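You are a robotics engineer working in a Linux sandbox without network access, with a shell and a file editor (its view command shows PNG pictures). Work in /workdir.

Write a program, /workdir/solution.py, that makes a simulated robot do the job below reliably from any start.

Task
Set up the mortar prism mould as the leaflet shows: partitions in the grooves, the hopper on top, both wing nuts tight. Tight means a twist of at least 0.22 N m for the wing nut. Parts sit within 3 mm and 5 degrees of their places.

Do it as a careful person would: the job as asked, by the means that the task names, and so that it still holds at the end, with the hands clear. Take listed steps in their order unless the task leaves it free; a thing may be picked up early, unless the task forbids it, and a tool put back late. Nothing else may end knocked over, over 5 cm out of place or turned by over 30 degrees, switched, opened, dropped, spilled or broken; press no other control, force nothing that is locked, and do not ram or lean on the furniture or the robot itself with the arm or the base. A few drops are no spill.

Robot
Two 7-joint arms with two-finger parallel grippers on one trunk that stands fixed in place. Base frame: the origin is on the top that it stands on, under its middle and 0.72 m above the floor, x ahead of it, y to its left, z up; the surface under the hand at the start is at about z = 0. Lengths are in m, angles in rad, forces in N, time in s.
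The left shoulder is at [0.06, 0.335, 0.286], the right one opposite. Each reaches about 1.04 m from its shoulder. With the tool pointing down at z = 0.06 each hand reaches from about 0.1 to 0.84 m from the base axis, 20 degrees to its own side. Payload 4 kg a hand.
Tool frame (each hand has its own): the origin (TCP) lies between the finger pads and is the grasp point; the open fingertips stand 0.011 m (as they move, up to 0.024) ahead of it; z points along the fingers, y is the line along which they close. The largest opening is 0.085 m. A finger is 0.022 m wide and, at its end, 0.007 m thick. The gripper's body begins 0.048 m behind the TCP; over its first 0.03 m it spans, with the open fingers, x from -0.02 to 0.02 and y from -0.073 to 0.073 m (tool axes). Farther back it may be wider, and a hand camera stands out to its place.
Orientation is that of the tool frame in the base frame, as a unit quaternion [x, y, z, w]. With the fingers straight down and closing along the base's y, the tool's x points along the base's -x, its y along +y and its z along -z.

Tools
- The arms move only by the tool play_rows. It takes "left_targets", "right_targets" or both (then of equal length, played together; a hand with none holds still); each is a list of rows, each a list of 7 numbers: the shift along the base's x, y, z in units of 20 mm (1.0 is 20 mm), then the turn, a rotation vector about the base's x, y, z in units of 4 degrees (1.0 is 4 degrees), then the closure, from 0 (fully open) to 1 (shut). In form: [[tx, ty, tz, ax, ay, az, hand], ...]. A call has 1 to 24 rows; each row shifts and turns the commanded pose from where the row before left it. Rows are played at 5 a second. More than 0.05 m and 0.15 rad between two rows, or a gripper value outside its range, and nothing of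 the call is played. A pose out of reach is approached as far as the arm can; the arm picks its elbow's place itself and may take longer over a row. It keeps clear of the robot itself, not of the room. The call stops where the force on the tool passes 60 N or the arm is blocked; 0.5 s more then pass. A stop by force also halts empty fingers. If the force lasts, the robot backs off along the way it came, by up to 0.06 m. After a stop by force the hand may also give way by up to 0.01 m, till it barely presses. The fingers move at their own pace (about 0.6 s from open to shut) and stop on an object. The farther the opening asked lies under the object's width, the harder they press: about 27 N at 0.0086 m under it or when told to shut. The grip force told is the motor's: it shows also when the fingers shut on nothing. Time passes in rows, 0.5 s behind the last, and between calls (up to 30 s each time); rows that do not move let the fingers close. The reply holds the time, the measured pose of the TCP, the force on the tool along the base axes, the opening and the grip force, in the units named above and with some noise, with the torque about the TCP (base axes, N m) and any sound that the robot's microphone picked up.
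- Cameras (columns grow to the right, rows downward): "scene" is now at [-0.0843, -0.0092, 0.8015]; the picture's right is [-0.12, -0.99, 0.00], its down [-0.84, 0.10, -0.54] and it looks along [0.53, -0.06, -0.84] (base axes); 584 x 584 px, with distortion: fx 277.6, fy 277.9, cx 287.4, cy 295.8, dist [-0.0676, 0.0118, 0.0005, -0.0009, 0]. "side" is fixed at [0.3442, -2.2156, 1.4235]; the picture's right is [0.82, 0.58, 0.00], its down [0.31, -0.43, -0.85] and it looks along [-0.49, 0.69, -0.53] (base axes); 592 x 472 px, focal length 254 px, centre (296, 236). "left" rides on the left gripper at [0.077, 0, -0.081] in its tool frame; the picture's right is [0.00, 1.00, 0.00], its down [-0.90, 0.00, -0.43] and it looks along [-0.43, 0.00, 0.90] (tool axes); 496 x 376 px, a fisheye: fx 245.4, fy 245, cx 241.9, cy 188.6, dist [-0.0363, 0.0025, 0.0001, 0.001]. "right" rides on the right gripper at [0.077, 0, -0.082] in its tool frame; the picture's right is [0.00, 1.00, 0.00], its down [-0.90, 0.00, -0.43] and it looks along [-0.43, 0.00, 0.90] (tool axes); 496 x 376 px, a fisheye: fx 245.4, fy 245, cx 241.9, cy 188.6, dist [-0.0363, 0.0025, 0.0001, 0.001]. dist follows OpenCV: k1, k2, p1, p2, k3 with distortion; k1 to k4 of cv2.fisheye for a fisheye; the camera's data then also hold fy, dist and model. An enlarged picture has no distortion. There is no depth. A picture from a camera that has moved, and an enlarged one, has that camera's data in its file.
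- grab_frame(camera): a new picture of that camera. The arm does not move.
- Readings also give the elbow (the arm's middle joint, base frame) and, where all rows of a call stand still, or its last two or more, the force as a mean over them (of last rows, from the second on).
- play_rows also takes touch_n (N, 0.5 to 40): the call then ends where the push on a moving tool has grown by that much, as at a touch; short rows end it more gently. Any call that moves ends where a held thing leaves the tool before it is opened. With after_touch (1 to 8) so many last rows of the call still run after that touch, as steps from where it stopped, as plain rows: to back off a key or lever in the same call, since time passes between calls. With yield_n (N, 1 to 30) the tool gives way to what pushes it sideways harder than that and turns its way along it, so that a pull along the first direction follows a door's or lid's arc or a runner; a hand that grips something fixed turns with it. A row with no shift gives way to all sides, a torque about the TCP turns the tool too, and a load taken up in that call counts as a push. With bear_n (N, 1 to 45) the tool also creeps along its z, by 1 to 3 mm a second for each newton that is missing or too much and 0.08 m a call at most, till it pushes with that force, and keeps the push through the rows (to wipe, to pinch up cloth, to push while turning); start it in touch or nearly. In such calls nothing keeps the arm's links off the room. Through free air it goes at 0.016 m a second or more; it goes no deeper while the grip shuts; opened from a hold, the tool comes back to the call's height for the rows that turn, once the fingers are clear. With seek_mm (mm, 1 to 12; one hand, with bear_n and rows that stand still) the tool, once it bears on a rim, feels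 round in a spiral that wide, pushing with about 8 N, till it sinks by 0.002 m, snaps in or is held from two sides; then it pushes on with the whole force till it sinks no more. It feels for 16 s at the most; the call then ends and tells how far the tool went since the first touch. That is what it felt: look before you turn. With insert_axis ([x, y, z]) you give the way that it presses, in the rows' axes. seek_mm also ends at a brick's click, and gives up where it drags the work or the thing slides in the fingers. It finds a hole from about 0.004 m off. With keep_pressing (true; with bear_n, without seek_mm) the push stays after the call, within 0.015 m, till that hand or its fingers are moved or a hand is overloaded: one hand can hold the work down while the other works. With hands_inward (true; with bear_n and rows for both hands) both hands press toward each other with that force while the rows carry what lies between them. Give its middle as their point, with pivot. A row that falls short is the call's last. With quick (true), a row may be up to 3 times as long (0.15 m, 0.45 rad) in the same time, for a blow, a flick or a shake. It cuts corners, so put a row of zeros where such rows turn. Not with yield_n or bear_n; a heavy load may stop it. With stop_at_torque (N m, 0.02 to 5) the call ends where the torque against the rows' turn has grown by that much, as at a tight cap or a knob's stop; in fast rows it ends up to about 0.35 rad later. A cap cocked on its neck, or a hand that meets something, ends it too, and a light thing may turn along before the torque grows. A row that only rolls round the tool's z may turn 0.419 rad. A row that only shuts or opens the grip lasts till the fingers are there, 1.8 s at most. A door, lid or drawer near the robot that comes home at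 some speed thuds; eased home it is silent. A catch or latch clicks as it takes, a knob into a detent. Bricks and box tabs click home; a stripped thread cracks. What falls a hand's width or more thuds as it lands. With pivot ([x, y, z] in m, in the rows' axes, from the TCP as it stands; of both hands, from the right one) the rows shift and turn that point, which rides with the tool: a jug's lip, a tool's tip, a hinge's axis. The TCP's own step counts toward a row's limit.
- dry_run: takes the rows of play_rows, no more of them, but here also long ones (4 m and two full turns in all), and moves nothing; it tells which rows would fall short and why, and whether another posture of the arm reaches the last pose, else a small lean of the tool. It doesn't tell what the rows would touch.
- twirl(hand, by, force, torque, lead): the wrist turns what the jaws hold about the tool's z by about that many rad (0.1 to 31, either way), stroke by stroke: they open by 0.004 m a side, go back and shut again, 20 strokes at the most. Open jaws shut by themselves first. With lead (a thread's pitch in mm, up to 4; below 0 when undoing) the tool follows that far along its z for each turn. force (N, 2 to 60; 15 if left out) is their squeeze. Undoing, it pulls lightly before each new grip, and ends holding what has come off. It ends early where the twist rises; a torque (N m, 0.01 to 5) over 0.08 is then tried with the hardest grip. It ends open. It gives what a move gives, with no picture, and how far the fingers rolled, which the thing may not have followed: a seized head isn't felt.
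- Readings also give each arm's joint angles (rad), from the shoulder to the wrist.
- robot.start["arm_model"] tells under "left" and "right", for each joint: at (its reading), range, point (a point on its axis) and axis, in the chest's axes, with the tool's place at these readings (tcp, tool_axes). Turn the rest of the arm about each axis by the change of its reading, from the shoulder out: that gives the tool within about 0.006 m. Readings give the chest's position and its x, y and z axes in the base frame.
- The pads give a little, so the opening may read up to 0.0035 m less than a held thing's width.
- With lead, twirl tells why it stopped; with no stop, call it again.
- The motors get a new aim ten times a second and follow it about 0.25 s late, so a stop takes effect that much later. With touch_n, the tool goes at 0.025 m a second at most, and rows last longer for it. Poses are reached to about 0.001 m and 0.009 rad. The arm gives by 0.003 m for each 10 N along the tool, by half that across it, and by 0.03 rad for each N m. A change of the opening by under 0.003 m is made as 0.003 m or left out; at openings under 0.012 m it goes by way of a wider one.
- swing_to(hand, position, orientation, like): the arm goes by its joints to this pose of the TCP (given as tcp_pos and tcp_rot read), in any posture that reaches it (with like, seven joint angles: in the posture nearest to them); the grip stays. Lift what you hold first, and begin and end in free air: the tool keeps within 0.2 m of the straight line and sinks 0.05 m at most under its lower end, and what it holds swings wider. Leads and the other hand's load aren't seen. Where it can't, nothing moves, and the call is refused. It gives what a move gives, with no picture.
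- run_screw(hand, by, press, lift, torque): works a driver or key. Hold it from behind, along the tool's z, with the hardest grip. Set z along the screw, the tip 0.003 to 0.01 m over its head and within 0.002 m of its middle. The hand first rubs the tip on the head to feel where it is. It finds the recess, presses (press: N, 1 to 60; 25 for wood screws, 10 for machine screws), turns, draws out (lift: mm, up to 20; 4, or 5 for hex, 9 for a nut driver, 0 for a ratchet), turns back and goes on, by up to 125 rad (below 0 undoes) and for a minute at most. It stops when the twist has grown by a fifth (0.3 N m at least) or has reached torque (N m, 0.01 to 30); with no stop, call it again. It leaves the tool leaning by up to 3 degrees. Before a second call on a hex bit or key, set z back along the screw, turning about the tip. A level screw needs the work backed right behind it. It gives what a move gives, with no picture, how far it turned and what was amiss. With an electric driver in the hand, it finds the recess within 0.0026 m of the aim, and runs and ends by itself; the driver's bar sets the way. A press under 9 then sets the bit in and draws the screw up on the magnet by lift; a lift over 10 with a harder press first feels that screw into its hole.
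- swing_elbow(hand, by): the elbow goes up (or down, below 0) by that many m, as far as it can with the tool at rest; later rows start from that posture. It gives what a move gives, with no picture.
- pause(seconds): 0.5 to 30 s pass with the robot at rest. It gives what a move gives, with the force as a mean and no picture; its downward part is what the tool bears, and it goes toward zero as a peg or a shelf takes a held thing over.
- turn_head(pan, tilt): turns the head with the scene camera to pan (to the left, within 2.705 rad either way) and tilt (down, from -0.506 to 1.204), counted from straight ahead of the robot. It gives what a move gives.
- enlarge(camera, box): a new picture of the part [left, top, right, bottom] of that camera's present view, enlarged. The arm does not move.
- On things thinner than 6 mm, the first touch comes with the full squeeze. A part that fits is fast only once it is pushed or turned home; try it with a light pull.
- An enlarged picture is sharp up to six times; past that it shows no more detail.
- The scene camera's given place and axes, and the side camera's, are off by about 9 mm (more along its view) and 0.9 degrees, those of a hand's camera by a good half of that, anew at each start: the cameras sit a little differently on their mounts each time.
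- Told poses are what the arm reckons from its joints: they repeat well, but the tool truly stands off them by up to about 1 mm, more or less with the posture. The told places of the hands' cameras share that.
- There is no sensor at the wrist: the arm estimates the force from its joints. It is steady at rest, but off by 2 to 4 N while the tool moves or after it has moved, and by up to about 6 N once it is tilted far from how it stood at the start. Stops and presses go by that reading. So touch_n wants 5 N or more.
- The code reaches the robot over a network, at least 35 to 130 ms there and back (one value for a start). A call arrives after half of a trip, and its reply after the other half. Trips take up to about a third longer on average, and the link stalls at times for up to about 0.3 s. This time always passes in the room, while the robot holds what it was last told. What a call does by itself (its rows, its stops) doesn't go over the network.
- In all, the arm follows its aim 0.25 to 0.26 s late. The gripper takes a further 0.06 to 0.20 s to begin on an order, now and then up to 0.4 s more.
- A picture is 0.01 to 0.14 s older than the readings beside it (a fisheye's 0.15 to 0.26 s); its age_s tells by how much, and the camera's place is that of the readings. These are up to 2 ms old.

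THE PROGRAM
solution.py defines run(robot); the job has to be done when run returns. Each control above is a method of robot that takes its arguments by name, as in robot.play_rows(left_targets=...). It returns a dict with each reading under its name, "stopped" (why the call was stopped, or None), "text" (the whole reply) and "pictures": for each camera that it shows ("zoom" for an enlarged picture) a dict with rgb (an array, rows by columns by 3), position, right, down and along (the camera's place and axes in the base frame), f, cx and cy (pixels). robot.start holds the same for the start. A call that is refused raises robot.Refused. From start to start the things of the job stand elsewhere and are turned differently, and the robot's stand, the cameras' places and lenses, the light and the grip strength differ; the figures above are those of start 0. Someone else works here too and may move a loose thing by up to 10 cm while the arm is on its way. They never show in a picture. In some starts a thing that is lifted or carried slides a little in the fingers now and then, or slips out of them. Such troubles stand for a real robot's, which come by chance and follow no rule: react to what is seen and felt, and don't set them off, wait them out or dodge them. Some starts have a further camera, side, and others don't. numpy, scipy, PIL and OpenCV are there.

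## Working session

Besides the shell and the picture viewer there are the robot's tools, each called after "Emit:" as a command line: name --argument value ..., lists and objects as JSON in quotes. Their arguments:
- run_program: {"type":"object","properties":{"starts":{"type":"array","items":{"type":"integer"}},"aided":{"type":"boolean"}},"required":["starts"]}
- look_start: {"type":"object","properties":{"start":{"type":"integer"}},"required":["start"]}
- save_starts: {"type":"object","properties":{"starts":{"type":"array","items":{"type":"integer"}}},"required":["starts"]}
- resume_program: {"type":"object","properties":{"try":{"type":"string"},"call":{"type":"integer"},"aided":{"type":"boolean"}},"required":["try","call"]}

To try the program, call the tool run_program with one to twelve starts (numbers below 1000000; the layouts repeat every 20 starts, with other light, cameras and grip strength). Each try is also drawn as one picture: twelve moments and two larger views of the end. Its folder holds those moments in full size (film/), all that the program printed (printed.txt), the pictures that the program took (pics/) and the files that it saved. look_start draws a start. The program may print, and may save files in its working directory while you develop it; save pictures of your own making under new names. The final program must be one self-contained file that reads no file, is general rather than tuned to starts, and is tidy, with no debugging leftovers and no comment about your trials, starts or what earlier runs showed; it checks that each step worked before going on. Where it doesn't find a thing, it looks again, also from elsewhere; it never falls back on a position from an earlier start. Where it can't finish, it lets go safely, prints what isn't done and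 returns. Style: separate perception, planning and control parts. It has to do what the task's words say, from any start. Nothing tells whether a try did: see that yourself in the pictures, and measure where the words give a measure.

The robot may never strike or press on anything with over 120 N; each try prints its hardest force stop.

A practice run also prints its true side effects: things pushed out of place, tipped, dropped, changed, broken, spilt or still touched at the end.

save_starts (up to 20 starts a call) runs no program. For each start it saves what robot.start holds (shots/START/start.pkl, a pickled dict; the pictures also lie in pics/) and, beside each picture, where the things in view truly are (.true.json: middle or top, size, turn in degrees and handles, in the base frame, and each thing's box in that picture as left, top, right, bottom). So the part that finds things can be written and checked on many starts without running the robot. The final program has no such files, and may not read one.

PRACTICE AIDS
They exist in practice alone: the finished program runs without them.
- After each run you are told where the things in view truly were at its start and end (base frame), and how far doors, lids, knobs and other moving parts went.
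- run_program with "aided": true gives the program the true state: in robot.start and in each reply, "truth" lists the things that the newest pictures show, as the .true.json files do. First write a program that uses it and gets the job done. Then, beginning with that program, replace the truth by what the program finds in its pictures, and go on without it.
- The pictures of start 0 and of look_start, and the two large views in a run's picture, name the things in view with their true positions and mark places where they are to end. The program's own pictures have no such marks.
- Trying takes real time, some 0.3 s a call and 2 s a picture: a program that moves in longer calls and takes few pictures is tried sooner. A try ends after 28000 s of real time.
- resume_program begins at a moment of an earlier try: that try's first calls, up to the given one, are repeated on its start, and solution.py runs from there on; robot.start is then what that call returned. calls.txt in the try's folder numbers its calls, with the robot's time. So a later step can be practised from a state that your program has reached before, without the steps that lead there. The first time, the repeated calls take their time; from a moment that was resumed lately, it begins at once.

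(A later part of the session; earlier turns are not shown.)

Emit:
run_program --starts '[424,425,426,427,428,429,430,431,432,433,434,435]'

```text
start 424: the program ran to its end; ended at 2236 s after 1264 calls; force stops 0; side effects: none; picture: runs/076_start424/film.png
truly, at the start (base frame, m): partition plate middle [0.354, 0.401, 0.02], turned -30.0 degrees; partition plate middle [0.337, 0.308, 0.025], turned 11.0 degrees; partition plate middle [0.49, 0.143, 0.02], turned -68.0 degrees; partition plate middle [0.338, 0.186, 0.025], turned 0.0 degrees; grooved end plate middle [0.338, 0.142, 0.025], turned -90.0 degrees; grooved end plate middle [0.338, 0.098, 0.025], turned -90.0 degrees; filling hopper middle [0.319, -0.387, 0.014], turned 16.0 degrees; clamp sleeve middle [0.506, -0.231, 0.013], turned -78.0 degrees; clamp sleeve middle [0.452, -0.077, 0.013], turned 144.0 degrees; wing nut middle [0.459, 0.002, 0.009], turned -42.0 degrees; wing nut middle [0.447, -0.146, 0.009], turned 93.0 degrees; leaflet middle [0.647, -0.042, 0.133], turned -90.0 degrees
truly, at the end (base frame, m): partition plate middle [0.407, -0.09, 0.032], turned -90.0 degrees; partition plate middle [0.308, -0.091, 0.032], turned 90.0 degrees; partition plate middle [0.358, -0.091, 0.032], turned 90.0 degrees; partition plate middle [0.258, -0.093, 0.032], turned -90.0 degrees; grooved end plate middle [0.333, -0.005, 0.032], turned 90.0 degrees; grooved end plate middle [0.332, -0.179, 0.032], turned -90.0 degrees; filling hopper middle [0.333, -0.092, 0.066], turned 89.0 degrees; clamp sleeve middle [0.333, 0.037, 0.071], turned -49.0 degrees; clamp sleeve middle [0.332, -0.22, 0.071], turned 143.0 degrees; wing nut middle [0.333, 0.036, 0.096],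 turned -132.0 degrees; wing nut middle [0.333, -0.22, 0.097], turned 135.0 degrees; steel roller middle [0.295, -0.555, 0.021], turned -90.0 degrees; steel roller middle [0.295, -0.617, 0.021], turned -90.0 degrees; steel roller middle [0.451, -0.555, 0.021], turned -90.0 degrees; steel roller middle [0.451, -0.617, 0.021], turned -90.0 degrees; steel roller middle [0.295, -0.679, 0.021], turned -90.0 degrees
Setback: the partition slipped out of the jaws.
Setback: the partition slipped out of the jaws.
Setback: the wing nut slipped out of the jaws.
Setback: the jaws do not close on the wing nut as planned.
The mould is set up and both wing nuts are tight.

start 425: the program ran to its end; ended at 1332 s after 796 calls; force stops 0; side effects: none; picture: runs/076_start425/film.png
truly, at the start (base frame, m): partition plate middle [0.426, 0.354, 0.02], turned 108.0 degrees; partition plate middle [0.253, 0.275, 0.025], turned -2.0 degrees; partition plate middle [0.271, 0.213, 0.025], turned 174.0 degrees; partition plate middle [0.455, 0.2, 0.023], turned -5.0 degrees; grooved end plate middle [0.463, -0.072, 0.02], turned -176.0 degrees; grooved end plate middle [0.338, 0.098, 0.025], turned -90.0 degrees; filling hopper middle [0.398, -0.375, 0.014], turned -8.0 degrees; clamp sleeve middle [0.505, -0.021, 0.013], turned 177.0 degrees; clamp sleeve middle [0.445, -0.232, 0.013], turned -174.0 degrees; wing nut middle [0.514, 0.043, 0.009], turned 112.0 degrees; wing nut middle [0.497, -0.233, 0.009], turned -112.0 degrees; leaflet middle [0.647, -0.042, 0.133], turned -90.0 degrees; steel roller middle [0.451, -0.555, 0.021], turned -90.0 degrees; steel roller middle [0.295, -0.555, 0.021], turned -90.0 degrees; steel roller middle [0.451, -0.617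, 0.021], turned -90.0 degrees
truly, at the end (base frame, m): partition plate middle [0.357, -0.093, 0.032], turned 90.0 degrees; partition plate middle [0.407, -0.092, 0.032], turned -90.0 degrees; partition plate middle [0.308, -0.092, 0.032], turned 90.0 degrees; partition plate middle [0.258, -0.091, 0.032], turned 90.0 degrees; grooved end plate middle [0.332, -0.005, 0.032], turned 90.0 degrees; grooved end plate middle [0.332, -0.179, 0.032], turned -90.0 degrees; filling hopper middle [0.333, -0.091, 0.066], turned 90.0 degrees; clamp sleeve middle [0.333, -0.22, 0.071], turned 146.0 degrees; clamp sleeve middle [0.333, 0.036, 0.071], turned -145.0 degrees; wing nut middle [0.333, -0.22, 0.097], turned -93.0 degrees; wing nut middle [0.333, 0.036, 0.096], turned -122.0 degrees; steel roller middle [0.295, -0.555, 0.021], turned -90.0 degrees; steel roller middle [0.295, -0.617, 0.021], turned -90.0 degrees; steel roller middle [0.451, -0.555, 0.021], turned -90.0 degrees; steel roller middle [0.451, -0.617, 0.021], turned -90.0 degrees; steel roller middle [0.295, -0.679, 0.021], turned -90.0 degrees
The mould is set up and both wing nuts are tight.

start 426: the program ran to its end; ended at 1402 s after 773 calls; force stops 0; side effects: none; picture: runs/076_start426/film.png
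truly, at the start (base frame, m): partition plate middle [0.288, 0.368, 0.025], turned 0.0 degrees; partition plate middle [0.264, 0.444, 0.02], turned 158.0 degrees; partition plate middle [0.457, 0.356, 0.02], turned -111.0 degrees; partition plate middle [0.289, 0.214, 0.025], turned 3.0 degrees; grooved end plate middle [0.33, 0.115, 0.02], turned 90.0 degrees; grooved end plate middle [0.346, 0.147, 0.025], turned 89.0 degrees; filling hopper middle [0.264, -0.324, 0.014], turned 1.0 degrees; clamp sleeve middle [0.417, 0.001, 0.013], turned 7.0 degrees; clamp sleeve middle [0.438, -0.167, 0.013], turned 134.0 degrees; wing nut middle [0.449, 0.067, 0.009], turned -60.0 degrees; wing nut middle [0.328, -0.206, 0.009], turned 168.0 degrees; leaflet middle [0.601, 0.019, 0.133], turned -89.0 degrees; steel roller middle [0.401, -0.505, 0.021], turned -90.0 degrees
truly, at the end (base frame, m): partition plate middle [0.208, -0.042, 0.032], turned -90.0 degrees; partition plate middle [0.359, -0.04, 0.032], turned 90.0 degrees; partition plate middle [0.308, -0.042, 0.032], turned 90.0 degrees; partition plate middle [0.259, -0.042, 0.032], turned -90.0 degrees; grooved end plate middle [0.284, 0.045, 0.032], turned 91.0 degrees; grooved end plate middle [0.284, -0.129, 0.032], turned -90.0 degrees; filling hopper middle [0.284, -0.041, 0.066], turned 90.0 degrees; clamp sleeve middle [0.284, -0.17, 0.071], turned 7.0 degrees; clamp sleeve middle [0.284, 0.086, 0.071], turned 164.0 degrees; wing nut middle [0.283, 0.086, 0.097], turned -45.0 degrees; wing nut middle [0.283, -0.17, 0.096], turned -129.0 degrees; steel roller middle [0.245, -0.505, 0.021], turned -90.0 degrees; steel roller middle [0.245, -0.567, 0.021], turned -90.0 degrees; steel roller middle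 [0.401, -0.505, 0.021], turned -90.0 degrees; steel roller middle [0.401, -0.567, 0.021], turned -90.0 degrees; steel roller middle [0.245, -0.629, 0.021], turned -90.0 degrees
Setback: the partition does not go in.
The mould is set up and both wing nuts are tight.

start 427: the program ran to its end; ended at 1412 s after 796 calls; force stops 0; side effects: none; picture: runs/076_start427/film.png
truly, at the start (base frame, m): partition plate middle [0.461, 0.363, 0.02], turned -26.0 degrees; partition plate middle [0.508, 0.176, 0.02], turned -102.0 degrees; partition plate middle [0.34, 0.252, 0.025], turned -4.0 degrees; partition plate middle [0.29, 0.167, 0.025], turned -177.0 degrees; grooved end plate middle [0.338, 0.142, 0.025], turned -90.0 degrees; grooved end plate middle [0.338, 0.098, 0.025], turned -90.0 degrees; filling hopper middle [0.372, -0.408, 0.014], turned -10.0 degrees; clamp sleeve middle [0.444, 0.005, 0.013], turned -44.0 degrees; clamp sleeve middle [0.446, -0.079, 0.013], turned 174.0 degrees; wing nut middle [0.519, -0.047, 0.009], turned -90.0 degrees; wing nut middle [0.502, -0.15, 0.009], turned -14.0 degrees; leaflet middle [0.649, -0.055, 0.133], turned -89.0 degrees; steel roller middle [0.451, -0.555, 0.021], turned -90.0 degrees
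truly, at the end (base frame, m): partition plate middle [0.359, -0.092, 0.032], turned -90.0 degrees; partition plate middle [0.409, -0.093, 0.032], turned -90.0 degrees; partition plate middle [0.259, -0.093, 0.032], turned -90.0 degrees; partition plate middle [0.309, -0.093, 0.032], turned 90.0 degrees; grooved end plate middle [0.334, -0.005, 0.032], turned 90.0 degrees; grooved end plate middle [0.334, -0.179, 0.032], turned -90.0 degrees; filling hopper middle [0.333, -0.092, 0.066], turned 90.0 degrees; clamp sleeve middle [0.333, 0.036, 0.071], turned -74.0 degrees; clamp sleeve middle [0.333, -0.22, 0.071], turned 173.0 degrees; wing nut middle [0.333, -0.22, 0.097], turned -91.0 degrees; wing nut middle [0.333, 0.036, 0.096], turned 135.0 degrees; steel roller middle [0.295, -0.555, 0.021], turned -90.0 degrees; steel roller middle [0.295, -0.617, 0.021], turned -90.0 degrees; steel roller middle [0.451, -0.555, 0.021], turned -90.0 degrees; steel roller middle [0.451, -0.617, 0.021], turned -90.0 degrees; steel roller middle [0.295, -0.679, 0.021], turned -90.0 degrees
Setback: the right arm finds no clear way.
Setback: the right arm finds no clear way.
The mould is set up and both wing nuts are tight.

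start 428: the program ran to its end; ended at 2315 s after 1477 calls; force stops 0; side effects: none; picture: runs/076_start428/film.png
truly, at the start (base frame, m): partition plate middle [0.381, 0.374, 0.02], turned 152.0 degrees; partition plate middle [0.337, 0.293, 0.025], turned 1.0 degrees; partition plate middle [0.338, 0.23, 0.025], turned 0.0 degrees; partition plate middle [0.338, 0.186, 0.025], turned 0.0 degrees; grooved end plate middle [0.338, 0.142, 0.025], turned -90.0 degrees; grooved end plate middle [0.338, 0.098, 0.025], turned -90.0 degrees; filling hopper middle [0.38, -0.373, 0.014], turned 5.0 degrees; clamp sleeve middle [0.448, -0.081, 0.013], turned -98.0 degrees; clamp sleeve middle [0.49, 0.18, 0.013], turned -31.0 degrees; wing nut middle [0.503, 0.003, 0.009], turned 148.0 degrees; wing nut middle [0.46, -0.234, 0.009], turned -20.0 degrees; leaflet middle [0.647, -0.042, 0.133], turned -90.0 degrees
truly, at the end (base frame, m): partition plate middle [0.409, -0.091, 0.032], turned 90.0 degrees; partition plate middle [0.258, -0.093, 0.032], turned -90.0 degrees; partition plate middle [0.308, -0.093, 0.032], turned -90.0 degrees; partition plate middle [0.358, -0.092, 0.032], turned -90.0 degrees; grooved end plate middle [0.334, -0.005, 0.032], turned 91.0 degrees; grooved end plate middle [0.334, -0.179, 0.032], turned -90.0 degrees; filling hopper middle [0.333, -0.091, 0.066], turned 90.0 degrees; clamp sleeve middle [0.334, -0.221, 0.071], turned -130.0 degrees; clamp sleeve middle [0.334, 0.036, 0.071], turned -77.0 degrees; wing nut middle [0.333, -0.22, 0.103], turned 90.0 degrees; wing nut middle [0.529, 0.148, 0.009], turned -126.0 degrees; steel roller middle [0.295, -0.555, 0.021], turned -90.0 degrees; steel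 roller middle [0.295, -0.617, 0.021], turned -90.0 degrees; steel roller middle [0.451, -0.555, 0.021], turned -90.0 degrees; steel roller middle [0.451, -0.617, 0.021], turned -90.0 degrees; steel roller middle [0.295, -0.679, 0.021], turned -90.0 degrees
Setback: the partition slipped out of the jaws.
Setback: the wing nut slipped out of the jaws.
Setback: the wing nut slipped out of the jaws.
Setback: the wing nut had to be pushed out of a tight place.
Setback: no part for this step can be found and taken.
Setback: no part for this step can be found and taken.
Setback: no part for this step can be found and taken.
Setback: no part for this step can be found and taken.
Setback: no part for this step can be found and taken.
Setback: no part for this step can be found and taken.
Setback: no part for this step can be found and taken.
Setback: no part for this step can be found and taken.
Not done: wing nut not tight, wing nut not in place.

start 429: the program ran to its end; ended at 1790 s after 1082 calls; force stops 0; side effects: none; picture: runs/076_start429/film.png
truly, at the start (base frame, m): partition plate middle [0.356, 0.265, 0.02], turned -3.0 degrees; partition plate middle [0.481, 0.451, 0.023], turned -171.0 degrees; partition plate middle [0.372, 0.569, 0.008], turned 38.0 degrees; partition plate middle [0.338, 0.386, 0.025], turned 0.0 degrees; grooved end plate middle [0.338, 0.342, 0.025], turned -90.0 degrees; grooved end plate middle [0.338, 0.298, 0.025], turned -90.0 degrees; filling hopper middle [0.249, -0.144, 0.014], turned 4.0 degrees; clamp sleeve middle [0.5, 0.268, 0.013], turned 171.0 degrees; clamp sleeve middle [0.467, 0.204, 0.013], turned 18.0 degrees; wing nut middle [0.477, -0.17, 0.009], turned 171.0 degrees; wing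 nut middle [0.474, 0.071, 0.009], turned 175.0 degrees; leaflet middle [0.632, 0.168, 0.133], turned -91.0 degrees
truly, at the end (base frame, m): partition plate middle [0.308, 0.107, 0.032], turned -90.0 degrees; partition plate middle [0.258, 0.107, 0.032], turned 90.0 degrees; partition plate middle [0.359, 0.108, 0.032], turned 90.0 degrees; partition plate middle [0.409, 0.108, 0.032], turned -90.0 degrees; grooved end plate middle [0.333, 0.021, 0.032], turned -90.0 degrees; grooved end plate middle [0.334, 0.194, 0.032], turned 90.0 degrees; filling hopper middle [0.334, 0.108, 0.066], turned 90.0 degrees; clamp sleeve middle [0.334, 0.235, 0.071], turned 170.0 degrees; clamp sleeve middle [0.333, -0.021, 0.071], turned -13.0 degrees; wing nut middle [0.333, -0.02, 0.096], turned -150.0 degrees; wing nut middle [0.333, 0.236, 0.097], turned 45.0 degrees; steel roller middle [0.295, -0.355, 0.021], turned -90.0 degrees; steel roller middle [0.295, -0.417, 0.021], turned -90.0 degrees; steel roller middle [0.451, -0.355, 0.021], turned -90.0 degrees; steel roller middle [0.451, -0.417, 0.021], turned -90.0 degrees; steel roller middle [0.295, -0.479, 0.021], turned -90.0 degrees
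Setback: the partition slipped out of the jaws.
Setback: the partition does not go in.
Setback: the wing nut slipped out of the jaws.
Setback: the wing nut slipped out of the jaws.
The mould is set up and both wing nuts are tight.

start 430: the program ran to its end; ended at 1404 s after 820 calls; force stops 0; side effects: none; picture: runs/076_start430/film.png
truly, at the start (base frame, m): partition plate middle [0.338, 0.318, 0.025], turned 0.0 degrees; partition plate middle [0.245, 0.41, 0.02], turned -3.0 degrees; partition plate middle [0.338, 0.23, 0.025], turned 0.0 degrees; partition plate middle [0.484, 0.261, 0.02], turned 91.0 degrees; grooved end plate middle [0.338, 0.142, 0.025], turned -90.0 degrees; grooved end plate middle [0.338, 0.098, 0.025], turned -90.0 degrees; filling hopper middle [0.284, -0.379, 0.014], turned 1.0 degrees; clamp sleeve middle [0.497, 0.111, 0.013], turned 21.0 degrees; clamp sleeve middle [0.467, 0.026, 0.013], turned -151.0 degrees; wing nut middle [0.499, -0.115, 0.009], turned 153.0 degrees; wing nut middle [0.415, -0.268, 0.009], turned 14.0 degrees; leaflet middle [0.65, -0.016, 0.133], turned -90.0 degrees; steel roller middle [0.451, -0.555, 0.021], turned -90.0 degrees
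truly, at the end (base frame, m): partition plate middle [0.258, -0.092, 0.032], turned -90.0 degrees; partition plate middle [0.408, -0.092, 0.032], turned -90.0 degrees; partition plate middle [0.308, -0.093, 0.032], turned -90.0 degrees; partition plate middle [0.358, -0.093, 0.032], turned 90.0 degrees; grooved end plate middle [0.333, -0.005, 0.032], turned 90.0 degrees; grooved end plate middle [0.333, -0.179, 0.032], turned -90.0 degrees; filling hopper middle [0.334, -0.092, 0.066], turned 90.0 degrees; clamp sleeve middle [0.333, 0.035, 0.071], turned -10.0 degrees; clamp sleeve middle [0.333, -0.22, 0.071], turned 162.0 degrees; wing nut middle [0.333, -0.22, 0.096], turned -144.0 degrees; wing nut middle [0.333, 0.036, 0.096], turned -163.0 degrees; steel roller middle [0.295, -0.555, 0.021], turned -90.0 degrees; steel roller middle [0.295, -0.617, 0.021], turned -90.0 degrees; steel roller middle [0.451, -0.555, 0.021], turned -90.0 degrees; steel roller middle [0.451, -0.617, 0.021], turned -90.0 degrees; steel roller middle [0.295, -0.679, 0.021], turned -90.0 degrees
Setback: the jaws do not close on the wing nut as planned.
The mould is set up and both wing nuts are tight.

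start 431: the program ran to its end; ended at 2230 s after 1087 calls; force stops 0; side effects: none; picture: runs/076_start431/film.png
truly, at the start (base frame, m): partition plate middle [0.301, 0.565, 0.02], turned -180.0 degrees; partition plate middle [0.351, 0.623, 0.02], turned 12.0 degrees; partition plate middle [0.483, 0.447, 0.02], turned -120.0 degrees; partition plate middle [0.338, 0.386, 0.025], turned 0.0 degrees; grooved end plate middle [0.242, 0.43, 0.026], turned -90.0 degrees; grooved end plate middle [0.338, 0.298, 0.025], turned -90.0 degrees; filling hopper middle [0.258, -0.172, 0.014], turned -14.0 degrees; clamp sleeve middle [0.477, 0.19, 0.013], turned 85.0 degrees; clamp sleeve middle [0.188, 0.203, 0.013], turned 81.0 degrees; wing nut middle [0.473, 0.074, 0.009], turned -176.0 degrees; wing nut middle [0.462, 0.139, 0.009], turned -33.0 degrees; leaflet middle [0.643, 0.093, 0.133], turned -89.0 degrees
truly, at the end (base frame, m): partition plate middle [0.308, 0.107, 0.032], turned 90.0 degrees; partition plate middle [0.408, 0.108, 0.032], turned 91.0 degrees; partition plate middle [0.358, 0.108, 0.032], turned 90.0 degrees; partition plate middle [0.258, 0.107, 0.032], turned -90.0 degrees; grooved end plate middle [0.332, 0.195, 0.032], turned 90.0 degrees; grooved end plate middle [0.333, 0.021, 0.032], turned -90.0 degrees; filling hopper middle [0.334, 0.108, 0.066], turned -90.0 degrees; clamp sleeve middle [0.334, 0.235, 0.071], turned 85.0 degrees; clamp sleeve middle [0.333, -0.019, 0.071], turned 51.0 degrees; wing nut middle [0.333, -0.02, 0.096], turned -126.0 degrees; wing nut middle [0.333, 0.236, 0.097], turned 90.0 degrees; steel roller middle [0.295, -0.355, 0.021], turned -90.0 degrees; steel roller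 middle [0.295, -0.417, 0.021], turned -90.0 degrees; steel roller middle [0.451, -0.355, 0.021], turned -90.0 degrees; steel roller middle [0.451, -0.417, 0.021], turned -90.0 degrees; steel roller middle [0.295, -0.479, 0.021], turned -90.0 degrees
Setback: the partition slipped out of the jaws.
Setback: the wing nut slipped out of the jaws.
The mould is set up and both wing nuts are tight.

start 432: the program ran to its end; ended at 1814 s after 1011 calls; force stops 0; side effects: none; picture: runs/076_start432/film.png
truly, at the start (base frame, m): partition plate middle [0.338, 0.418, 0.025], turned 0.0 degrees; partition plate middle [0.332, 0.495, 0.02], turned -163.0 degrees; partition plate middle [0.446, 0.358, 0.02], turned -87.0 degrees; partition plate middle [0.338, 0.286, 0.025], turned 0.0 degrees; grooved end plate middle [0.338, 0.242, 0.025], turned -90.0 degrees; grooved end plate middle [0.338, 0.198, 0.025], turned -90.0 degrees; filling hopper middle [0.308, -0.31, 0.014], turned 2.0 degrees; clamp sleeve middle [0.488, 0.353, 0.013], turned 130.0 degrees; clamp sleeve middle [0.47, -0.034, 0.013], turned 93.0 degrees; wing nut middle [0.491, -0.247, 0.009], turned 81.0 degrees; wing nut middle [0.5, 0.132, 0.009], turned 141.0 degrees; leaflet middle [0.647, 0.058, 0.133], turned -90.0 degrees
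truly, at the end (base frame, m): partition plate middle [0.309, 0.007, 0.032], turned -90.0 degrees; partition plate middle [0.409, 0.009, 0.032], turned 90.0 degrees; partition plate middle [0.359, 0.008, 0.032], turned -90.0 degrees; partition plate middle [0.259, 0.007, 0.032], turned -90.0 degrees; grooved end plate middle [0.334, 0.095, 0.032], turned 91.0 degrees; grooved end plate middle [0.334, -0.079, 0.032], turned -90.0 degrees; filling hopper middle [0.333, 0.009, 0.066], turned 90.0 degrees; clamp sleeve middle [0.333, 0.136, 0.071], turned 101.0 degrees; clamp sleeve middle [0.333, -0.12, 0.071], turned 86.0 degrees; wing nut middle [0.333, -0.12, 0.096], turned -109.0 degrees; wing nut middle [0.333, 0.136, 0.097], turned -136.0 degrees; steel roller middle [0.295, -0.455, 0.021], turned -90.0 degrees; steel roller middle [0.295, -0.517, 0.021], turned -90.0 degrees; steel roller middle [0.451, -0.455, 0.021], turned -90.0 degrees; steel roller middle [0.451, -0.517, 0.021], turned -90.0 degrees; steel roller middle [0.295, -0.579, 0.021], turned -90.0 degrees
Setback: the sleeve is not where it was seen.
Setback: the wing nut slipped out of the jaws.
Setback: the wing nut slipped out of the jaws.
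Setback: the wing nut slipped out of the jaws.
The mould is set up and both wing nuts are tight.

start 433: the program ran to its end; ended at 1909 s after 1148 calls; force stops 0; side effects: none; picture: runs/076_start433/film.png
truly, at the start (base frame, m): partition plate middle [0.338, 0.318, 0.025], turned 0.0 degrees; partition plate middle [0.418, 0.357, 0.02], turned 171.0 degrees; partition plate middle [0.338, 0.23, 0.025], turned 0.0 degrees; partition plate middle [0.338, 0.186, 0.025], turned 0.0 degrees; grooved end plate middle [0.481, 0.206, 0.02], turned -166.0 degrees; grooved end plate middle [0.338, 0.098, 0.025], turned -90.0 degrees; filling hopper middle [0.426, -0.358, 0.014], turned -3.0 degrees; clamp sleeve middle [0.487, -0.169, 0.013], turned 112.0 degrees; clamp sleeve middle [0.458, -0.243, 0.013], turned 45.0 degrees; wing nut middle [0.459, -0.049, 0.009], turned -174.0 degrees; wing nut middle [0.457, -0.103, 0.009], turned -84.0 degrees; leaflet middle [0.642, -0.01, 0.133], turned -88.0 degrees; steel roller middle [0.451, -0.555, 0.021], turned -90.0 degrees
truly, at the end (base frame, m): partition plate middle [0.409, -0.092, 0.032], turned 90.0 degrees; partition plate middle [0.359, -0.092, 0.032], turned 90.0 degrees; partition plate middle [0.258, -0.093, 0.032], turned -90.0 degrees; partition plate middle [0.308, -0.092, 0.032], turned -90.0 degrees; grooved end plate middle [0.334, -0.005, 0.032], turned 90.0 degrees; grooved end plate middle [0.334, -0.179, 0.032], turned -90.0 degrees; filling hopper middle [0.333, -0.091, 0.066], turned 90.0 degrees; clamp sleeve middle [0.334, 0.037, 0.071], turned 141.0 degrees; clamp sleeve middle [0.334, -0.22, 0.071], turned 75.0 degrees; wing nut middle [0.333,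 0.036, 0.097], turned -95.0 degrees; wing nut middle [0.333, -0.22, 0.096], turned 69.0 degrees; steel roller middle [0.295, -0.555, 0.021], turned -90.0 degrees; steel roller middle [0.295, -0.617, 0.021], turned -90.0 degrees; steel roller middle [0.451, -0.555, 0.021], turned -90.0 degrees; steel roller middle [0.451, -0.617, 0.021], turned -90.0 degrees; steel roller middle [0.295, -0.679, 0.021], turned -90.0 degrees
Setback: the partition slipped out of the jaws.
Setback: the partition slipped out of the jaws.
Setback: the partition slipped out of the jaws.
Setback: the partition slipped out of the jaws.
The mould is set up and both wing nuts are tight.

start 434: the program ran to its end; ended at 1374 s after 747 calls; force stops 0; side effects: none; picture: runs/076_start434/film.png
truly, at the start (base frame, m): partition plate middle [0.17, 0.35, 0.02], turned 81.0 degrees; partition plate middle [0.441, 0.496, 0.02], turned 13.0 degrees; partition plate middle [0.338, 0.33, 0.025], turned 0.0 degrees; partition plate middle [0.337, 0.285, 0.025], turned 0.0 degrees; grooved end plate middle [0.338, 0.242, 0.025], turned -90.0 degrees; grooved end plate middle [0.338, 0.198, 0.025], turned -90.0 degrees; filling hopper middle [0.318, -0.323, 0.014], turned 170.0 degrees; clamp sleeve middle [0.564, 0.381, 0.013], turned 4.0 degrees; clamp sleeve middle [0.488, -0.012, 0.013], turned -177.0 degrees; wing nut middle [0.502, 0.288, 0.009], turned 166.0 degrees; wing nut middle [0.465, 0.087, 0.009], turned -165.0 degrees; leaflet middle [0.642, 0.05, 0.133], turned -90.0 degrees
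truly, at the end (base frame, m): partition plate middle [0.408, 0.007, 0.032], turned 90.0 degrees; partition plate middle [0.358, 0.007, 0.032], turned -90.0 degrees; partition plate middle [0.258, 0.007, 0.032], turned -90.0 degrees; partition plate middle [0.308, 0.007, 0.032], turned -90.0 degrees; grooved end plate middle [0.334, 0.094, 0.032], turned 90.0 degrees; grooved end plate middle [0.333, -0.079, 0.032], turned -90.0 degrees; filling hopper middle [0.333, 0.009, 0.066], turned -90.0 degrees; clamp sleeve middle [0.333, 0.135, 0.071], turned -25.0 degrees; clamp sleeve middle [0.333, -0.12, 0.071], turned -178.0 degrees; wing nut middle [0.333, 0.136, 0.096], turned 165.0 degrees; wing nut middle [0.333, -0.12, 0.096], turned -43.0 degrees; steel roller middle [0.295, -0.455, 0.021], turned -90.0 degrees; steel roller middle [0.295, -0.517, 0.021], turned -90.0 degrees; steel roller middle [0.451, -0.455, 0.021], turned -90.0 degrees; steel roller middle [0.451, -0.517, 0.021], turned -90.0 degrees; steel roller middle [0.295, -0.579, 0.021], turned -90.0 degrees
Setback: the right arm does not get to the partition.
Setback: the right arm does not get to the partition.
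Setback: the right arm does not get to the partition.
The mould is set up and both wing nuts are tight.

start 435: the program ran to its end; ended at 1152 s after 713 calls; force stops 0; side effects: none; picture: runs/076_start435/film.png
truly, at the start (base frame, m): partition plate middle [0.468, 0.382, 0.02], turned -19.0 degrees; partition plate middle [0.338, 0.274, 0.025], turned 0.0 degrees; partition plate middle [0.29, 0.318, 0.025], turned -175.0 degrees; partition plate middle [0.266, 0.062, 0.02], turned 4.0 degrees; grooved end plate middle [0.472, 0.14, 0.02], turned 174.0 degrees; grooved end plate middle [0.338, 0.098, 0.025], turned -90.0 degrees; filling hopper middle [0.305, -0.388, 0.014], turned 13.0 degrees; clamp sleeve middle [0.477, -0.001, 0.013], turned -91.0 degrees; clamp sleeve middle [0.476, -0.137, 0.013], turned 14.0 degrees; wing nut middle [0.52, 0.198, 0.009], turned -76.0 degrees; wing nut middle [0.455, -0.195, 0.009], turned -120.0 degrees; leaflet middle [0.651, -0.026, 0.133], turned -90.0 degrees; steel roller middle [0.451, -0.555, 0.021], turned -90.0 degrees
truly, at the end (base frame, m): partition plate middle [0.408, -0.092, 0.032], turned -90.0 degrees; partition plate middle [0.258, -0.093, 0.032], turned -90.0 degrees; partition plate middle [0.358, -0.092, 0.032], turned 90.0 degrees; partition plate middle [0.308, -0.092, 0.032], turned 90.0 degrees; grooved end plate middle [0.333, -0.005, 0.032], turned 90.0 degrees; grooved end plate middle [0.333, -0.179, 0.032], turned -90.0 degrees; filling hopper middle [0.334, -0.092, 0.066], turned 90.0 degrees; clamp sleeve middle [0.334, -0.22, 0.071], turned -92.0 degrees; clamp sleeve middle [0.334, 0.037, 0.071], turned 43.0 degrees; wing nut middle [0.333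, 0.036, 0.097], turned -136.0 degrees; wing nut middle [0.333, -0.22, 0.096], turned -175.0 degrees; steel roller middle [0.295, -0.555, 0.021], turned -90.0 degrees; steel roller middle [0.295, -0.617, 0.021], turned -90.0 degrees; steel roller middle [0.451, -0.555, 0.021], turned -90.0 degrees; steel roller middle [0.451, -0.617, 0.021], turned -90.0 degrees; steel roller middle [0.295, -0.679, 0.021], turned -90.0 degrees
The mould is set up and both wing nuts are tight.
```

```bash
cd /workdir/runs/076_start428; ls pics | tail -60 | tr '\n' ' '; awk '$1>760' calls.txt | awk '{printf "%s:%s:%s ", $1,$2,substr($4,1,2)}' | cut -c1-3500; cd /workdir/dev; grep -n "def find_parts" -A75 src/g_find.py src/h_parts.py src/i_askew.py | cut -d- -f3- | head -130
```

```text
831_zoom.json 831_zoom.png 865_right.json 865_right.png 868_right.json 868_right.png 875_right.json 875_right.png 876_zoom.json 876_zoom.png 881_right.json 881_right.png 882_zoom.json 882_zoom.png 885_right.json 885_right.png 888_right.json 888_right.png 899_left.json 899_left.png 905_left.json 905_left.png 909_left.json 909_left.png 910_zoom.json 910_zoom.png 919_left.json 919_left.png 920_zoom.json 920_zoom.png 924_left.json 924_left.png 928_left.json 928_left.png 931_zoom.json 931_zoom.png 936_zoom.json 936_zoom.png 939_zoom.json 939_zoom.png 950_right.json 950_right.png 953_right.json 953_right.png 960_right.json 960_right.png 961_zoom.json 961_zoom.png 966_right.json 966_right.png 967_zoom.json 967_zoom.png 970_right.json 970_right.png 973_right.json 973_right.png 984_left.json 984_left.png 988_left.json 988_left.png 761:1177.9:pl 762:1180.4:pl 763:1182.8:pl 764:1185.0:pl 765:1185.7:pl 766:1185.8:en 767:1188.2:pl 768:1190.8:pl 769:1192.4:pl 770:1194.4:pl 771:1196.2:pl 772:1198.0:pl 773:1199.4:pl 774:1200.7:pl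 775:1201.9:pl 776:1203.1:pl 777:1203.9:pl 778:1204.0:en 779:1206.0:pl 780:1207.2:pl 781:1208.4:pl 782:1210.8:pl 783:1213.2:pl 784:1215.8:pl 785:1218.1:pl 786:1218.9:pl 787:1222.3:pl 788:1224.8:pl 789:1225.6:pl 790:1226.3:pl 791:1227.5:pl 792:1228.5:pl 793:1230.1:pl 794:1231.2:pl 795:1232.5:pl 796:1233.6:pl 797:1234.9:pl 798:1236.1:pl 799:1237.3:pl 800:1238.5:pl 801:1239.7:pl 802:1240.8:pl 803:1242.0:pl 804:1243.0:pl 805:1243.7:pl 806:1249.5:sw 807:1251.9:pl 808:1254.3:pl 809:1256.3:pl 810:1257.0:pl 811:1257.1:gr 812:1259.0:pl 813:1259.8:pl 814:1259.8:gr 815:1263.4:pl 816:1265.8:pl 817:1268.2:pl 818:1270.6:pl 819:1273.0:pl 820:1273.7:pl 821:1273.8:gr 822:1273.8:en 823:1276.3:pl 824:1278.7:pl 825:1280.7:pl 826:1281.4:pl 827:1281.5:gr 828:1281.5:en 829:1283.9:pl 830:1285.4:pl 831:1285.4:gr 832:1287.8:pl 833:1289.3:pl 834:1289.3:gr 835:1290.6:pl 836:1291.8:pl 837:1293.0:pl 838:1294.2:pl 839:1295.3:pl 840:1296.5:pl 841:1297.7:pl 842:1298.9:pl 843:1299.6:pl 844:1300.4:pl 845:1300.4:gr 846:1301.9:pl 847:1303.8:pl 848:1305.9:pl 849:1306.7:pl 850:1306.7:gr 851:1309.4:pl 852:1310.5:pl 853:1311.3:pl 854:1311.3:gr 855:1311.4:en 856:1313.8:pl 857:1315.0:pl 858:1316.2:pl 859:1317.4:pl 860:1318.5:pl 861:1319.7:pl 862:1320.9:pl 863:1321.6:pl 864:1321.7:gr 865:1321.8:en 866:1324.7:pl 867:1325.9:pl 868:1326.6:pl 869:1326.7:gr 870:1328.0:pl 871:1329.3:pl 872:1330.1:pl 873:1330.1:gr 874:1338.0:pl 875:1338.7:pl 876:1338.8:en 877:1340.4:pl 878:1342.8:pl 879:1344.4:pl 880:1345.2:pl 881:1345.2:en 882:1352.7:pl 883:1353.5:pl 884:1353.5:en 885:1358.7:pl 886:1359.9:pl 887:1361.0:pl 888:1362.4:pl 889:1363.2:pl 890:1365.7:pl 891:1368.1:pl 892:1370.0:pl 893:1370.8:pl 894:1370.9:gr 895:1372.9:pl 896:1373.7:pl 897:1373.7:gr 898:1377.2:pl 899:1379.6:pl 900:1382.0:pl 901:1384.4:pl 902:1386.9:pl 903:1387.7:pl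 904:1387.8:gr 905:1387.8:en 906:1390.3:pl 907:1392.7:pl 908:1394.6:pl 909:1395.4:pl 910:1395.4:gr 911:1395.5:en 912:1397.8:pl 913:1399.3:pl 914:1399.4:gr 915:1401.7:pl 916:1403.2:pl 917:1403.3:gr 918:1404.5:pl 919:1405.2:pl 920:1406.5:pl 921:1407.7:pl 922:1408.9:pl 923:1410.1:pl 924:1411.3:pl 925:1413.7:pl 926:1414.4:pl 927:1415.2:pl 928:1415.2:gr 929:1418.4:pl 930:1419.6:pl 931:1420.4:pl 932:1420.4:gr 933:1431.1:pl 934:1432.3:pl 935:1433.6:pl 936:1434.8:pl 937:1436.0:pl 938:1437.3:pl 939:1438.5:pl 940:1439.7:pl 941:1440.9:pl 942:1443.3:pl 943:1445.7:pl 944:1446.9:pl 945:1448.1:pl 946:1450.0:pl 947:1450.8:pl 948:1450.8:gr 949:1450.9:en 950:1462.3:pl 951:1464.8:pl 952:1467.2:pl 953:1469.5:pl 954:1470.7:pl 955:1471.9:pl 956:1473.1:pl 957:1474.2:pl 958:1475.0:pl 959:1475.8:pl 960:1475.8:gr 961:1475.9:en 962:1477.9:pl 963:1479.0:pl 964:1480.4:pl 965:1481.9:pl 966:1482.7:pl 967:1482.8:gr 968:1485.1:pl 969:1486.6:pl 970:1486.6:gr 971:1489.7:pl 972:1490.5:pl 973:1498.0:pl 974:1498.8:pl 975:1498.8:en 976:1500.0:pl 977:1502.4:pl 978:1504.0:pl 979:1504.8:pl 980:1504.8:en 981:1512.2:pl 982:1512.9:pl 983:1513.0:en 984:1520.3:pl 985:1522.7:pl 986:1523.4:pl 987:1524.3:pl 988:1526.8:pl 989:1529.2:pl 990:1531.1:pl 991:1531.9:pl 992:1531.9:gr 993:1533.4:pl 994:1534.3:pl 995:1535.1:pl 996:1535.2:gr 997:1538.6:pl 998:1541.0:pl 999:1543.4:pl 1000:1545.8:pl 1001:1548.3:pl 1002:1549.0:pl 1003:1549.1:gr 1004:1549.2:en 1005:1551.6:pl 1006:1554.0:pl 1007:1556.1:pl 1008:1556.9:pl 1009:1556.9:gr 1010
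src/h_parts.py:133:def find_parts(views, base, fixed, wanted, mishaps, unmoved):
    """The loose parts. Of look-alikes, those near the base plate are taken to be its own."""

    def likeliest(found):
        def merit(thing):
            return thing.score - max(distance(thing.frame, base.frame) - 0.5, 0)

        found = sorted((thing for thing in found if merit(thing) > 0.48), key=merit, reverse=True)
        return [thing for kind in PARTS for thing in [t for t in found if t.kind is kind][:wanted[kind] + 1]]

    plates = wanted[END_PLATE] + wanted[PARTITION]
    found = find_plates(views, base, fixed, plates, mishaps, unmoved) if plates else []
    things = likeliest(plate if wanted[plate.kind] else askew(PARTITION, plate.pose, plate.score) for plate in found)
    for kind in (HOPPER, SLEEVE, NUT):
        others = fixed + union(thing.solids for thing in things)
        found = find_coloured(views, kind, base, others) if wanted[kind] else []
        if kind is HOPPER and wanted[kind] and mishaps and all(thing.score < SURE for thing in found):
            found += filter(None, [find_fallen_hopper(views, others)])
        if kind in SMALL_PARTS and mishaps and sum(thing.score > SURE for thing in found) < wanted[kind]:
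            perched = [thing for ground in LEDGES for thing in find_coloured(views, kind, base, others, ground)]
            found = apart(found + [thing for thing in perched if on_ledge(views, thing, base, others)])
        things += likeliest(found)[:wanted[kind]]
    return things


def recognise_plate(views, thing, others, wanted):
    """A plate as close views show it. It may be of another kind that is wanted, lean, or have been pushed along."""
    def best_of(rivals):
        fits = [rival.fitted(views, 0.01, others).fitted(views, 0.003, others)
                for rival in rivals if wanted[rival.kind]]
        return max(fits,
                   key=lambda fit: fit.score + 0.03 * (fit.kind is thing.kind) - 0.08 * (fit.rest.name == "askew"))

    def level(plate):
        return plate_guesses(plate.frame, "upright" if abs(plate.pose[2, 2]) > 0.7 else "flat", plate.ground)

    def in_any_way(plate):
        turns = (PARTITION, np.eye(4)), (END_PLATE, np.eye(4)), (END_PLATE, HALF_TURN)
        found = best_of([plate] + level(plate))
        if found.score < CERTAIN or found.rest.name == "askew":
            found = best_of([found] + [askew(kind, found.pose @ S @ turn(X, lean * DEG))
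                                       for kind, S in turns for lean in (0, -15, 15)])
        return best_of([found] + level(found)) if found.rest.name == "askew" else found

    found = in_any_way(thing)
    if found.score < CERTAIN:
        pushed = best_of(Thing(thing.kind, thing.rest, thing.frame @ shift(along * MM), 0, thing.ground)
                         for along in range(-60, 61, 12))
        found = max(found, in_any_way(pushed), key=lambda fit: fit.score - distance(fit.frame, thing.frame))
    return found


def recognise(views, thing, others, wanted):
    """A thing as close views show it, or None if it is not about where it was."""
    kind, frame = thing.kind, thing.frame
    if kind in THICKNESS:
        found = recognise_plate(views, thing, others, wanted)
    elif kind is HOPPER:
        found = thing.fitted(views, 0.01, others).fitted(views, 0.003, others)
    else:
        near = [poses for poses in find_by_colour(views[-1], kind, thing.ground)
                if distance(poses[0].frame, frame) < 0.03]
        rivals = min(near, key=lambda poses: distance(poses[0].frame, frame), default=[])
        fits = filter(None, [best_fit(views, rivals, 0.002, others), thing.fitted(views, 0.004, others)])
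        found = max((fit.fitted(views, 0.001, others) for fit in fits), key=lambda fit: fit.score)
    return found if found.score > 0.5 else None


def fit_held(views, kind, guess, tool, others, jolted=False):
    """The fit of a part in the jaws, where it may have slid down or swung between the pads.

    A partition is seen edge on, which tells little of its swing; unless jolted, it is taken to be as it was grasped.
    """
    across = tool[:3, 1]
    level = unit(np.cross(across, Z))
    pads = pose(guess[:3, 3], np.c_[level, across, np.cross(level, across)])
```

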